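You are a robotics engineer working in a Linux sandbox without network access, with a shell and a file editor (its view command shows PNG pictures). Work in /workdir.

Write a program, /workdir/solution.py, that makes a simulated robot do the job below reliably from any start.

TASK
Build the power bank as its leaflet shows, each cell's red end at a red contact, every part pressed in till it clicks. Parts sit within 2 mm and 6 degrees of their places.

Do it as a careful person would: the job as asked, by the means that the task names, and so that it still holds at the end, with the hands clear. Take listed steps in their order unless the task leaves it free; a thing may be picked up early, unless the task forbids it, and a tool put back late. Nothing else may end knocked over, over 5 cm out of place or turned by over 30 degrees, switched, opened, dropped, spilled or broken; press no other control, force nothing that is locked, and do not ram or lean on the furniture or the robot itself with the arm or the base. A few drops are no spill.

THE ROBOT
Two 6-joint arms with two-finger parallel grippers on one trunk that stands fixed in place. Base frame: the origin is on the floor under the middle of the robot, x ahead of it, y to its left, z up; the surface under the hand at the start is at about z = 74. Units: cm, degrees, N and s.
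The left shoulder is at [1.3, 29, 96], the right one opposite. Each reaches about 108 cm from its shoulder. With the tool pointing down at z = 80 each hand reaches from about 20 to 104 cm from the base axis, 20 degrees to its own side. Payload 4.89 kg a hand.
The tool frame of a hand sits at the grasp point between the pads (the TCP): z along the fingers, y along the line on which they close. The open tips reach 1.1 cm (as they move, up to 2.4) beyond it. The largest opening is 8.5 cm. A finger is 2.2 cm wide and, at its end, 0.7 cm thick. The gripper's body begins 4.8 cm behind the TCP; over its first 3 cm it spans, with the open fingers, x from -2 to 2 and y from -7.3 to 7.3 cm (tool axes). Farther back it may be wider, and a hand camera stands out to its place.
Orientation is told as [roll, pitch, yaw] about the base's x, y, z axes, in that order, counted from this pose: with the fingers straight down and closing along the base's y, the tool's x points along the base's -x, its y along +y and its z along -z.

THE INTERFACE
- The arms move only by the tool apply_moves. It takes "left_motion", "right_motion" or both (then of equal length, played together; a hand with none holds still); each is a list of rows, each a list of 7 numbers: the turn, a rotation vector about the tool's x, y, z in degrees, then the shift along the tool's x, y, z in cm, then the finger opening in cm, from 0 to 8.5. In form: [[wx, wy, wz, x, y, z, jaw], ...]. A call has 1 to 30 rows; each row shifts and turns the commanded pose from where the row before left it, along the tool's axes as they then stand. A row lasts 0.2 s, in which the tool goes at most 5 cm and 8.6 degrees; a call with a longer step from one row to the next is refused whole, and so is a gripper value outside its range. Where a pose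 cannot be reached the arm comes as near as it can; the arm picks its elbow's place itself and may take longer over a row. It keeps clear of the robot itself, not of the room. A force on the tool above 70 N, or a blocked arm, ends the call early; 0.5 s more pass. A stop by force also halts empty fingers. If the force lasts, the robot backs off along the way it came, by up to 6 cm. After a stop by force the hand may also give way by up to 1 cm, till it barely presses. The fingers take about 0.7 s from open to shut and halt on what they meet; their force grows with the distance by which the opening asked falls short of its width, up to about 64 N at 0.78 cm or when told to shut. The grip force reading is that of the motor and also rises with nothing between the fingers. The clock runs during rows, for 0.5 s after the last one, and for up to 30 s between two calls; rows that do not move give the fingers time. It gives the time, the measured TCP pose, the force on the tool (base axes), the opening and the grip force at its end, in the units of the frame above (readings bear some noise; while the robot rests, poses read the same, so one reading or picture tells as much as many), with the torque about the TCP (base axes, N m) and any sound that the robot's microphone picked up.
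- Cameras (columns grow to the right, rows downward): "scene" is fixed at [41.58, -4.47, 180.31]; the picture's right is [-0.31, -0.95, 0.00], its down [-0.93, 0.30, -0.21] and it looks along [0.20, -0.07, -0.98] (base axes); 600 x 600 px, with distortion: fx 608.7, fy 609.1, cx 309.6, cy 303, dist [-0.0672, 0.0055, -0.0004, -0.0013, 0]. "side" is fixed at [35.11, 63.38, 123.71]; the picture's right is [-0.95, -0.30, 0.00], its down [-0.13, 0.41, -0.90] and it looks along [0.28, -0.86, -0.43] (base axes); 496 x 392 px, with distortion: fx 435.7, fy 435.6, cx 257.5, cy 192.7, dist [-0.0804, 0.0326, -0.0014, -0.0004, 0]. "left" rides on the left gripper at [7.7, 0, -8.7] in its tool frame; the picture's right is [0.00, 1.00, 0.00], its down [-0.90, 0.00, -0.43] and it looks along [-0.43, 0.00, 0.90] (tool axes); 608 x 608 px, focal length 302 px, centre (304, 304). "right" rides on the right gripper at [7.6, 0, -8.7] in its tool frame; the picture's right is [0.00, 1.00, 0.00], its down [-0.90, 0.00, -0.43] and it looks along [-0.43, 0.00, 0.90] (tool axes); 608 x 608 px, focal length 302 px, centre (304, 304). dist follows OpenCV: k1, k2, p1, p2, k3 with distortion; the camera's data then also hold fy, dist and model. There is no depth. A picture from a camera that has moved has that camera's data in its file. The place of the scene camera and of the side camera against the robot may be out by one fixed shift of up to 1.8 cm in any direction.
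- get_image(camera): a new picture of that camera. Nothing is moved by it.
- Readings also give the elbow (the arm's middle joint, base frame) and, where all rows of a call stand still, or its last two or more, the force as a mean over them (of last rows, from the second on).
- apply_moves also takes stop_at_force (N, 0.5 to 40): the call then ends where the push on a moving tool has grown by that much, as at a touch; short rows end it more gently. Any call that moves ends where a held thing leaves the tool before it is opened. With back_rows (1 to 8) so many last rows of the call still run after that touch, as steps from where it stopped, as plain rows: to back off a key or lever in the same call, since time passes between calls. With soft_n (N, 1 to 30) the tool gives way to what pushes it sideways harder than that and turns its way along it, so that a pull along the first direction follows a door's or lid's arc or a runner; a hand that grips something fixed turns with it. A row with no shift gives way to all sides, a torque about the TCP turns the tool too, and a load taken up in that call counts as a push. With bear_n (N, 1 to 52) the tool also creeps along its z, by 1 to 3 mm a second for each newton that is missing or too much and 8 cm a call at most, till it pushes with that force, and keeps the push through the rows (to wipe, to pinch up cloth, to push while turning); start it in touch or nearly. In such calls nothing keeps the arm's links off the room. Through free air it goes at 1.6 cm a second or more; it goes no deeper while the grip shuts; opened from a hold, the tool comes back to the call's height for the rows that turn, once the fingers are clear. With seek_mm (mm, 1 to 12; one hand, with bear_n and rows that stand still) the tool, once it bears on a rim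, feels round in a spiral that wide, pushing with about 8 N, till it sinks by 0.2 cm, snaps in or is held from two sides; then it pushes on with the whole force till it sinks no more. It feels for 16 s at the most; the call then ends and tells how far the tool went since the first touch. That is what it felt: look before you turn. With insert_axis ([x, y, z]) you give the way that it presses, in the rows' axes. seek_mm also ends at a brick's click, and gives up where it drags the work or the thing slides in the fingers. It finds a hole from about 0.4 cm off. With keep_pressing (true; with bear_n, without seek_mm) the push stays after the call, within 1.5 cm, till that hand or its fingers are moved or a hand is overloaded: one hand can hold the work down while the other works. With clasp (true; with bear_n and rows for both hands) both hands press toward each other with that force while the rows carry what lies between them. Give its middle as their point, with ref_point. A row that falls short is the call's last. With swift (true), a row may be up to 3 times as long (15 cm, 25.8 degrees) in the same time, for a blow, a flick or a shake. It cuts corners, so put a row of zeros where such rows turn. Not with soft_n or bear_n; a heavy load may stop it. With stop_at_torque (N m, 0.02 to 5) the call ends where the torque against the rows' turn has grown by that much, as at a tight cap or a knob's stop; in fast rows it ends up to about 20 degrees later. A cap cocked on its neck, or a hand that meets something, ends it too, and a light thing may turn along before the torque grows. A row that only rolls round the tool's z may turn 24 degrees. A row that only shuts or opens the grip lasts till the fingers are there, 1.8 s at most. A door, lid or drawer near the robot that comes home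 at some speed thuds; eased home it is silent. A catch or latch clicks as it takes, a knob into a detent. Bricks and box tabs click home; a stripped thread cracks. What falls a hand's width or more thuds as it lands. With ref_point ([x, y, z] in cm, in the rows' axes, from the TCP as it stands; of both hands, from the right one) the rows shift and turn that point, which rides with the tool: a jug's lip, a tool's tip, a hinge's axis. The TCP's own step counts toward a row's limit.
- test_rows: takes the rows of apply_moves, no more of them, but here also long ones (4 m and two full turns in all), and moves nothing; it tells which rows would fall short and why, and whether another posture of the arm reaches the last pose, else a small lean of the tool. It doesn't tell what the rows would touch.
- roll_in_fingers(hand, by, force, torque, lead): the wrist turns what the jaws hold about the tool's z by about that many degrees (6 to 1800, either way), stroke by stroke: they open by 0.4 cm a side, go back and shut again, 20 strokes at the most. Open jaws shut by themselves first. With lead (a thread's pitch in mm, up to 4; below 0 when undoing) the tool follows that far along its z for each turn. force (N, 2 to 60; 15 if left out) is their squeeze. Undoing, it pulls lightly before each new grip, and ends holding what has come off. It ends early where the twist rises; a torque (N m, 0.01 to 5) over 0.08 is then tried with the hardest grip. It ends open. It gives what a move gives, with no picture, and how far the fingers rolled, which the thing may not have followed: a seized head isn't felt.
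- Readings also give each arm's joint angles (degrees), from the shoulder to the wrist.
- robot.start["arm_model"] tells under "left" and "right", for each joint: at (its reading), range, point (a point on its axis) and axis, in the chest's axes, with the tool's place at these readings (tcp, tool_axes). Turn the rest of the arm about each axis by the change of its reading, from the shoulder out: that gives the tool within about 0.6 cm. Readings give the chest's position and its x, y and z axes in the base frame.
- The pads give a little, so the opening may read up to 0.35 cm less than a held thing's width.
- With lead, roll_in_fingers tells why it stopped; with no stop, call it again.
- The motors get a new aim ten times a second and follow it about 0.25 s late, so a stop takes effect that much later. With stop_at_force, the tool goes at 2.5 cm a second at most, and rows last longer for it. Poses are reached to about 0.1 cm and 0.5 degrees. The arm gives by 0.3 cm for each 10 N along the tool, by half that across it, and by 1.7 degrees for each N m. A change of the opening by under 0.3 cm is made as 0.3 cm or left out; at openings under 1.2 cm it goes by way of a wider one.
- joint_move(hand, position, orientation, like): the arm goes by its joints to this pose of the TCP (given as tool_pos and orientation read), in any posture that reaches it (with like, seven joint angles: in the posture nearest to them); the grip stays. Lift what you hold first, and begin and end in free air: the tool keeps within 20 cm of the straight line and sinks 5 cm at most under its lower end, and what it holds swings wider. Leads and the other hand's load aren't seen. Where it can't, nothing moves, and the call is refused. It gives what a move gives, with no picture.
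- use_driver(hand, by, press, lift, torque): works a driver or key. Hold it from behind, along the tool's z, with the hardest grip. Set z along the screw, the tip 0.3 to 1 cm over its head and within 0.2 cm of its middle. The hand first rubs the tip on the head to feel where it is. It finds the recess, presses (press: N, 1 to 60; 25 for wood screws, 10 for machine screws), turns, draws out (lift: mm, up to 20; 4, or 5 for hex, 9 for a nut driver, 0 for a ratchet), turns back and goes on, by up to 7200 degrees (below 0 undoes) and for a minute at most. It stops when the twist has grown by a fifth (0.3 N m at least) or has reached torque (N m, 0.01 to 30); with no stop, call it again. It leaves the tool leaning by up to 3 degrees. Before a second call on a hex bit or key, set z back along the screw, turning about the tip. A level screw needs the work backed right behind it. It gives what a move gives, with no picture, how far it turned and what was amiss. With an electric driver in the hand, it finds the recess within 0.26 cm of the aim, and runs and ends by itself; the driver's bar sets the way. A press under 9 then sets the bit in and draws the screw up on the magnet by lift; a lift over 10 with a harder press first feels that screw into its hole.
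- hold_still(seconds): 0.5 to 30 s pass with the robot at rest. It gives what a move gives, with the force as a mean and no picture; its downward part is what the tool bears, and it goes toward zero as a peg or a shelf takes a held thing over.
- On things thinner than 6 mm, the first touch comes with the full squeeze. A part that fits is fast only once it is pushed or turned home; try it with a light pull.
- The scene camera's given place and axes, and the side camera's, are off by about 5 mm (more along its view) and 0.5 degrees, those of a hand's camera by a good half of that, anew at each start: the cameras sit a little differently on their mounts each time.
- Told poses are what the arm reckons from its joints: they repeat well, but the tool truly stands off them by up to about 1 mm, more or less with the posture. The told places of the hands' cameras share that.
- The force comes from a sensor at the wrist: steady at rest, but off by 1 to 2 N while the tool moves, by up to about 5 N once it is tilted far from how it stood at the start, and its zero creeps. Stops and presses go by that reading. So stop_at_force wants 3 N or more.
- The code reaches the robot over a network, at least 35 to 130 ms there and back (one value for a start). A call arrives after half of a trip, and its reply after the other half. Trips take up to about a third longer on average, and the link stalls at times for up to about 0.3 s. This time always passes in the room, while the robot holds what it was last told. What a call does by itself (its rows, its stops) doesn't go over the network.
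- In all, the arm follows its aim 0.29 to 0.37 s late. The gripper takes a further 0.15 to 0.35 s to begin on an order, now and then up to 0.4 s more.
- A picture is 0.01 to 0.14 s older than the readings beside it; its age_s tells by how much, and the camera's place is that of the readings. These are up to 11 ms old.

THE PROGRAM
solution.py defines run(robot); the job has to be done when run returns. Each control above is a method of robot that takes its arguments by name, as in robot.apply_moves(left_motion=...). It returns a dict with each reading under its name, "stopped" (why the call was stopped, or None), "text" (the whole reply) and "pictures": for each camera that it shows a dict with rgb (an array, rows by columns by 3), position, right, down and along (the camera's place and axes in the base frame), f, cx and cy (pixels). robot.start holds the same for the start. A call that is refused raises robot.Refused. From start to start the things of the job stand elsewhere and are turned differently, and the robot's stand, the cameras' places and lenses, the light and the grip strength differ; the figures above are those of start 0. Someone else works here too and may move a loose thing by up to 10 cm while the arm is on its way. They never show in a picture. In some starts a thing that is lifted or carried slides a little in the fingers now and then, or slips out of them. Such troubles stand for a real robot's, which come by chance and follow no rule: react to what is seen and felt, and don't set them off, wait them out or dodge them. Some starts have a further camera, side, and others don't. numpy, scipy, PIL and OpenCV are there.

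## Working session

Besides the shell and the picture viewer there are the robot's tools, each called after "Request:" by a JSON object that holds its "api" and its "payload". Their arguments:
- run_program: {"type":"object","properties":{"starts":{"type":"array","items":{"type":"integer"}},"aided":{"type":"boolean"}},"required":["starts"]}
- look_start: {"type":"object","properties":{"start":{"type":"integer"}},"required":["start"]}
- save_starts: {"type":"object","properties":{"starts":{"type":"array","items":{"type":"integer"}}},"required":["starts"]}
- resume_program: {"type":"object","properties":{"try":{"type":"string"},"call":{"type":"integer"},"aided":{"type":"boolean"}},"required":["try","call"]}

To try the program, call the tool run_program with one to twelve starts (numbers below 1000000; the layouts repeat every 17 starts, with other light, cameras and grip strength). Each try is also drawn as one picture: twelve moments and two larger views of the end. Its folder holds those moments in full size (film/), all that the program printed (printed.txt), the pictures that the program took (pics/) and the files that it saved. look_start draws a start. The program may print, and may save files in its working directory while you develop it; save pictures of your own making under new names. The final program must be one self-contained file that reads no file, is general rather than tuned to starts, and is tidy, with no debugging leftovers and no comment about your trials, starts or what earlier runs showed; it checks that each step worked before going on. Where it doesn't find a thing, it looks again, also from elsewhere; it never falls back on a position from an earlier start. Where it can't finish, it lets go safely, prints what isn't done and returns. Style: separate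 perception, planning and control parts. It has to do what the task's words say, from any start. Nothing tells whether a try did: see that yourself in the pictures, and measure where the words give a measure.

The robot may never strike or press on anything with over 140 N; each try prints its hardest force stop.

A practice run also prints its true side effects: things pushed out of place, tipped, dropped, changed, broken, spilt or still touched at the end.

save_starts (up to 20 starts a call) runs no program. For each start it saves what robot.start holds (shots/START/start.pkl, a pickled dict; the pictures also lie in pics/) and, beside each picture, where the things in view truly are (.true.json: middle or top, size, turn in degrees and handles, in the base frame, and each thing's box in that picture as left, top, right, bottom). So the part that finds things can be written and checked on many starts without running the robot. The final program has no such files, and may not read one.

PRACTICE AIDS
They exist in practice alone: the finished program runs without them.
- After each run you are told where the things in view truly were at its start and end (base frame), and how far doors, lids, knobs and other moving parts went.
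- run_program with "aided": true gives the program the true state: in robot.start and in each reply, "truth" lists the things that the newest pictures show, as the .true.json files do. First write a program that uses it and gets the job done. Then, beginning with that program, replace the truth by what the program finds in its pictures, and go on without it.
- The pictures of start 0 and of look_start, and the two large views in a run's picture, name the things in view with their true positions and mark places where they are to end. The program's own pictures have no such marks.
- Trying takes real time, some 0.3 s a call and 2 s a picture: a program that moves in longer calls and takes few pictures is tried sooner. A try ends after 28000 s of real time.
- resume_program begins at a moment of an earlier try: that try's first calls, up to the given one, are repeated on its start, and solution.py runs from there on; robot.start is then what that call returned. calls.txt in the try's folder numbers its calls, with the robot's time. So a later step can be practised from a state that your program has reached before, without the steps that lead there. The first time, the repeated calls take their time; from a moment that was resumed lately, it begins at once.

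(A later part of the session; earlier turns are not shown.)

Request:
{"api": "run_program", "payload": {"starts": [37,38,39,40,41,42], "aided": true}}

```text
start 37: the program ran to its end; ended at 523 s after 293 calls; force stops 1, the hardest at 70 N; side effects: none; picture: runs/033_start37/film.png
truly, at the start (base frame, cm): white bottom shell middle [54.3, -17.2, 74.7], turned 55.0 degrees; grey middle shell middle [49.2, -39.1, 75.2], turned 46.0 degrees; torch module middle [69.5, -7.3, 75.7], turned -98.0 degrees; green control board middle [72.3, -12.7, 75.8], turned -84.0 degrees; charge display middle [75.1, -7.3, 75.7], turned -80.0 degrees; red blade fuse middle [75.1, -17.7, 75.4], turned -90.0 degrees; red blade fuse middle [69.5, -17.7, 75.4], turned -90.0 degrees; teal top cover middle [76.2, -40.3, 74.6], turned -95.0 degrees; smoked window pane middle [75.1, -24.3, 75.4], turned -97.0 degrees; orange power button middle [48.6, -3.8, 74.6], turned -50.0 degrees; green lithium cell middle [40.2, 0.6, 74.9], turned -88.0 degrees; green lithium cell middle [62.1, 19.9, 74.9], turned -139.0 degrees; green lithium cell middle [65.9, 11.7, 75.4], turned -90.0 degrees; green lithium cell middle [82.7, 15.3, 74.9], turned 2.0 degrees; green lithium cell middle [57.5, 2.3, 75.4], turned 90.0 degrees; green lithium cell middle [61.7, 2.3, 75.4], turned -90.0 degrees
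truly, at the end (base frame, cm): white bottom shell middle [56.0, -15.4, 74.7], turned 90.0 degrees; grey middle shell middle [49.2, -39.1, 75.2], turned 46.0 degrees; torch module middle [69.5, -7.3, 75.7], turned -98.0 degrees; green control board middle [72.3, -12.7, 75.8], turned -84.0 degrees; charge display middle [75.1, -7.3, 75.7], turned -80.0 degrees; red blade fuse middle [75.1, -17.7, 75.4], turned -90.0 degrees; red blade fuse middle [69.5, -17.7, 75.4], turned -90.0 degrees; teal top cover middle [76.2, -40.3, 74.6], turned -95.0 degrees; smoked window pane middle [75.1, -24.3, 75.4], turned -97.0 degrees; orange power button middle [48.6, -3.8, 74.6], turned -50.0 degrees; green lithium cell middle [40.2, 0.6, 74.9], turned -88.0 degrees; green lithium cell middle [62.1, 19.9, 74.9], turned -139.0 degrees; green lithium cell middle [65.9, 11.7, 75.4], turned -90.0 degrees; green lithium cell middle [82.7, 15.3, 74.9], turned 2.0 degrees; green lithium cell middle [57.5, 2.3, 75.4], turned 90.0 degrees; green lithium cell middle [61.7, 2.3, 75.4], turned -90.0 degrees
[292] Giving up: too many setbacks
[293] Not fitted: cell, cell, cell, cell, torch module, grey middle shell, cell, cell, cell, cell, control

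start 38: the program ran to its end; ended at 2118 s after 1381 calls; force stops 0; side effects: none; picture: runs/033_start38/film.png
truly, at the start (base frame, cm): white bottom shell middle [58.5, -13.2, 74.7], turned -13.0 degrees; grey middle shell middle [43.0, -18.7, 75.2], turned 100.0 degrees; torch module middle [73.4, -9.4, 75.7], turned -98.0 degrees; green control board middle [76.2, -14.8, 75.8], turned -84.0 degrees; charge display middle [79.0, -9.4, 75.7], turned -80.0 degrees; red blade fuse middle [79.0, -19.8, 75.4], turned -90.0 degrees; red blade fuse middle [73.4, -19.8, 75.4], turned -90.0 degrees; teal top cover middle [69.2, -49.8, 74.6], turned -16.0 degrees; smoked window pane middle [79.0, -26.4, 75.4], turned -97.0 degrees; orange power button middle [66.6, -27.1, 74.6], turned -59.0 degrees; green lithium cell middle [53.6, 11.2, 74.9], turned 96.0 degrees; green lithium cell middle [66.7, 11.7, 75.4], turned 90.0 degrees; green lithium cell middle [63.7, 18.7, 74.9], turned 20.0 degrees; green lithium cell middle [80.0, 11.3, 75.2], turned -164.0 degrees; green lithium cell middle [49.7, -3.0, 74.9], turned 141.0 degrees; green lithium cell middle [66.7, 0.6, 75.4], turned 93.0 degrees
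truly, at the end (base frame, cm): white bottom shell middle [56.3, -19.8, 74.7], turned -91.0 degrees; grey middle shell middle [56.3, -19.8, 76.4], turned -91.0 degrees; torch module middle [56.2, -27.1, 74.7], turned -91.0 degrees; green control board middle [56.2, -27.3, 76.9], turned -90.0 degrees; charge display middle [55.6, -27.2, 77.6], turned -91.0 degrees; red blade fuse middle [77.9, -18.4, 74.7], turned -19.0 degrees; red blade fuse middle [55.4, -25.3, 77.2], turned -91.0 degrees; teal top cover middle [56.3, -19.8, 78.0], turned -90.0 degrees; smoked window pane middle [55.7, -27.2, 78.6], turned -90.0 degrees; orange power button middle [57.8, -27.3, 78.6], turned 125.0 degrees; green lithium cell middle [57.5, -14.1, 77.3], turned -90.0 degrees; green lithium cell middle [55.2, -21.2, 77.3], turned -91.0 degrees; green lithium cell middle [57.4, -21.2, 77.3], turned -91.0 degrees; green lithium cell middle [55.3, -14.1, 77.2], turned -91.0 degrees; green lithium cell middle [57.4, -21.2, 75.2], turned -90.0 degrees; green lithium cell middle [55.2, -21.2, 75.1], turned -90.0 degrees
[755] FAILED 12 fuse 
[1381] The power bank is built; every part clicked in.

start 39: the program ran to its end; ended at 418 s after 299 calls; force stops 0; side effects: none; picture: runs/033_start39/film.png
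truly, at the start (base frame, cm): white bottom shell middle [63.1, -20.4, 74.7], turned 180.0 degrees; grey middle shell middle [64.7, -32.2, 75.2], turned -8.0 degrees; torch module middle [79.5, -12.3, 75.7], turned -98.0 degrees; green control board middle [82.3, -17.7, 75.8], turned -84.0 degrees; charge display middle [85.1, -12.3, 75.7], turned -80.0 degrees; red blade fuse middle [85.1, -22.7, 75.4], turned -90.0 degrees; red blade fuse middle [79.5, -22.7, 75.4], turned -90.0 degrees; teal top cover middle [78.7, -47.1, 74.6], turned -100.0 degrees; smoked window pane middle [85.1, -29.3, 75.4], turned -97.0 degrees; orange power button middle [75.1, -21.9, 74.6], turned 36.0 degrees; green lithium cell middle [53.3, -10.2, 74.9], turned -75.0 degrees; green lithium cell middle [69.4, 6.5, 75.4], turned -13.0 degrees; green lithium cell middle [75.9, 6.7, 75.4], turned -90.0 degrees; green lithium cell middle [80.1, 6.7, 75.4], turned -90.0 degrees; green lithium cell middle [67.5, -2.7, 75.4], turned 90.0 degrees; green lithium cell middle [67.1, -11.9, 74.9], turned -37.0 degrees
truly, at the end (base frame, cm): white bottom shell middle [40.0, -9.7, 76.0], turned -90.0 degrees; grey middle shell middle [64.7, -32.2, 75.2], turned -8.0 degrees; torch module middle [79.5, -12.3, 75.7], turned -98.0 degrees; green control board middle [82.3, -17.7, 75.8], turned -84.0 degrees; charge display middle [85.1, -12.3, 75.7], turned -80.0 degrees; red blade fuse middle [85.1, -22.7, 75.4], turned -90.0 degrees; red blade fuse middle [79.5, -22.7, 75.4], turned -90.0 degrees; teal top cover middle [78.7, -47.1, 74.6], turned -100.0 degrees; smoked window pane middle [85.1, -29.3, 75.4], turned -97.0 degrees; orange power button middle [75.1, -21.9, 74.6], turned 36.0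 degrees; green lithium cell middle [41.2, -3.8, 74.9], turned -43.0 degrees; green lithium cell middle [69.4, 6.5, 75.4], turned -13.0 degrees; green lithium cell middle [75.9, 6.7, 75.4], turned -90.0 degrees; green lithium cell middle [80.1, 6.7, 75.4], turned -90.0 degrees; green lithium cell middle [67.5, -2.7, 75.4], turned 90.0 degrees; green lithium cell middle [67.1, -11.9, 74.9], turned -37.0 degrees
[298] Giving up: too many setbacks
[299] Not fitted: cell, cell, cell, cell, torch module, grey middle shell, cell, cell, cell, cell, control

start 40: the program ran to its end; ended at 2376 s after 1495 calls; force stops 0; side effects: none; picture: runs/033_start40/film.png
truly, at the start (base frame, cm): white bottom shell middle [50.2, -25.3, 74.7], turned -26.0 degrees; grey middle shell middle [42.1, -40.1, 75.2], turned -8.0 degrees; torch module middle [69.5, -17.3, 75.7], turned -98.0 degrees; green control board middle [72.3, -22.7, 75.8], turned -84.0 degrees; charge display middle [75.1, -17.3, 75.7], turned -80.0 degrees; red blade fuse middle [75.1, -27.7, 75.4], turned -90.0 degrees; red blade fuse middle [69.5, -27.7, 75.4], turned -90.0 degrees; teal top cover middle [64.5, -54.9, 74.6], turned -100.0 degrees; smoked window pane middle [75.1, -34.3, 75.4], turned -97.0 degrees; orange power button middle [56.1, -11.0, 75.1], turned -81.0 degrees; green lithium cell middle [42.0, 4.2, 74.9], turned 51.0 degrees; green lithium cell middle [56.9, 9.8, 74.9], turned -51.0 degrees; green lithium cell middle [65.9, 1.7, 75.4], turned -90.0 degrees; green lithium cell middle [80.3, 4.9, 74.9], turned 70.0 degrees; green lithium cell middle [48.0, -10.9, 74.9], turned 129.0 degrees; green lithium cell middle [61.7, -7.7, 75.4], turned -90.0 degrees
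truly, at the end (base frame, cm): white bottom shell middle [37.8, -14.2, 74.7], turned -92.0 degrees; grey middle shell middle [37.8, -14.2, 76.4], turned -92.0 degrees; torch module middle [37.5, -21.5, 74.7], turned -92.0 degrees; green control board middle [37.5, -21.6, 76.9], turned -94.0 degrees; charge display middle [36.9, -21.6, 77.6], turned -92.0 degrees; red blade fuse middle [38.5, -19.7, 77.2], turned 89.0 degrees; red blade fuse middle [36.7, -19.7, 77.2], turned -92.0 degrees; teal top cover middle [37.8, -14.2, 78.0], turned -92.0 degrees; smoked window pane middle [36.9, -21.7, 78.7], turned -92.0 degrees; orange power button middle [39.0, -21.7, 78.6], turned -172.0 degrees; green lithium cell middle [38.8, -15.6, 75.2], turned -93.0 degrees; green lithium cell middle [39.1, -8.5, 75.2], turned -92.0 degrees; green lithium cell middle [36.6, -15.5, 77.3], turned -92.0 degrees; green lithium cell middle [39.1, -8.5, 77.2], turned -92.0 degrees; green lithium cell middle [36.6, -15.5, 75.2], turned -92.0 degrees; green lithium cell middle [36.9, -8.5, 75.2], turned -92.0 degrees
[1019] FAILED 12 fuse 
[1438] FAILED 15 window pane too many setbacks
[1495] The power bank is built; every part clicked in.

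start 41: the program ran to its end; ended at 1976 s after 1260 calls; force stops 1, the hardest at 70 N; side effects: none; picture: runs/033_start41/film.png
truly, at the start (base frame, cm): white bottom shell middle [50.4, -8.1, 74.7], turned 93.0 degrees; grey middle shell middle [62.8, -33.5, 75.2], turned 116.0 degrees; torch module middle [74.5, -7.3, 75.7], turned -98.0 degrees; green control board middle [77.3, -12.7, 75.8], turned -84.0 degrees; charge display middle [80.1, -7.3, 75.7], turned -80.0 degrees; red blade fuse middle [80.1, -17.7, 75.4], turned -90.0 degrees; red blade fuse middle [74.5, -17.7, 75.4], turned -90.0 degrees; teal top cover middle [77.9, -44.8, 74.6], turned -120.0 degrees; smoked window pane middle [80.1, -24.3, 75.4], turned -97.0 degrees; orange power button middle [42.1, -20.9, 74.6], turned 111.0 degrees; green lithium cell middle [57.1, 9.9, 75.2], turned -27.0 degrees; green lithium cell middle [67.8, 20.6, 74.9], turned -153.0 degrees; green lithium cell middle [70.9, 11.7, 75.4], turned -90.0 degrees; green lithium cell middle [79.8, 20.0, 74.9], turned -159.0 degrees; green lithium cell middle [61.0, 3.1, 75.4], turned 3.0 degrees; green lithium cell middle [66.7, 2.3, 75.4], turned -90.0 degrees
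truly, at the end (base frame, cm): white bottom shell middle [45.5, -14.6, 74.7], turned -83.0 degrees; grey middle shell middle [45.5, -14.6, 76.4], turned -83.0 degrees; torch module middle [46.5, -21.9, 74.7], turned -81.0 degrees; green control board middle [46.5, -22.1, 76.9], turned -83.0 degrees; charge display middle [45.9, -22.1, 77.6], turned -82.0 degrees; teal top cover middle [45.5, -14.6, 78.0], turned -82.0 degrees; smoked window pane middle [45.9, -22.1, 78.6], turned -83.0 degrees; orange power button middle [48.0, -21.9, 78.6], turned -161.0 degrees; green lithium cell middle [43.7, -9.1, 75.1], turned -83.0 degrees; green lithium cell middle [46.8, -15.9, 77.3], turned -82.0 degrees; green lithium cell middle [45.9, -8.9, 75.2], turned -83.0 degrees; green lithium cell middle [45.9, -8.9, 77.3], turned -83.0 degrees; green lithium cell middle [44.6, -16.2, 75.1], turned -83.0 degrees; green lithium cell middle [46.8, -15.9, 75.1], turned -83.0 degrees; green lithium cell middle [44.6, -16.2, 77.3], turned -82.0 degrees; green lithium cell middle [43.7, -9.1, 77.3], turned -83.0 degrees
[1260] The power bank is built; every part clicked in.

start 42: the program ran to its end; ended at 2408 s after 1599 calls; force stops 1, the hardest at 84 N; side effects: none; picture: runs/033_start42/film.png
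truly, at the start (base frame, cm): white bottom shell middle [51.3, -16.4, 74.7], turned -135.0 degrees; grey middle shell middle [46.1, -36.0, 75.2], turned -45.0 degrees; torch module middle [74.5, -7.3, 75.7], turned -98.0 degrees; green control board middle [77.3, -12.7, 75.8], turned -84.0 degrees; charge display middle [80.1, -7.3, 75.7], turned -80.0 degrees; red blade fuse middle [80.1, -17.7, 75.4], turned -90.0 degrees; red blade fuse middle [74.5, -17.7, 75.4], turned -90.0 degrees; teal top cover middle [68.7, -40.6, 74.6], turned 62.0 degrees; smoked window pane middle [80.1, -24.3, 75.4], turned -97.0 degrees; orange power button middle [63.3, -27.2, 74.6], turned -19.0 degrees; green lithium cell middle [50.1, 9.1, 74.9], turned 3.0 degrees; green lithium cell middle [66.7, 11.7, 75.4], turned 90.0 degrees; green lithium cell middle [72.4, 20.7, 74.9], turned 155.0 degrees; green lithium cell middle [84.7, 13.9, 74.9], turned -10.0 degrees; green lithium cell middle [58.3, 6.6, 75.3], turned -175.0 degrees; green lithium cell middle [66.7, 2.3, 75.4], turned -90.0 degrees
truly, at the end (base frame, cm): white bottom shell middle [46.3, -9.8, 74.7], turned -86.0 degrees; grey middle shell middle [46.3, -9.8, 76.4], turned -86.0 degrees; torch module middle [46.8, -17.1, 74.7], turned -86.0 degrees; green control board middle [46.8, -17.3, 76.9], turned -86.0 degrees; charge display middle [46.2, -17.3, 77.6], turned -79.0 degrees; red blade fuse middle [49.9, -9.6, 74.2], turned -176.0 degrees; teal top cover middle [46.3, -9.8, 78.0], turned -86.0 degrees; smoked window pane middle [55.1, -10.0, 74.1], turned 90.0 degrees; orange power button middle [48.9, -17.3, 79.2], turned 96.0 degrees; green lithium cell middle [45.3, -11.3, 75.2], turned -86.0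 degrees; green lithium cell middle [45.3, -11.3, 77.3], turned -85.0 degrees; green lithium cell middle [44.7, -4.2, 77.3], turned -86.0 degrees; green lithium cell middle [46.9, -4.1, 77.2], turned -86.0 degrees; green lithium cell middle [47.5, -11.2, 75.2], turned -86.0 degrees; green lithium cell middle [44.7, -4.2, 75.2], turned -85.0 degrees; green lithium cell middle [46.9, -4.1, 75.1], turned -86.0 degrees
[818] FAILED 12 fuse 
[1257] FAILED 15 window pane 
[1593] FAILED 16 power button 
[1599] The power bank is built; every part clicked in.
```

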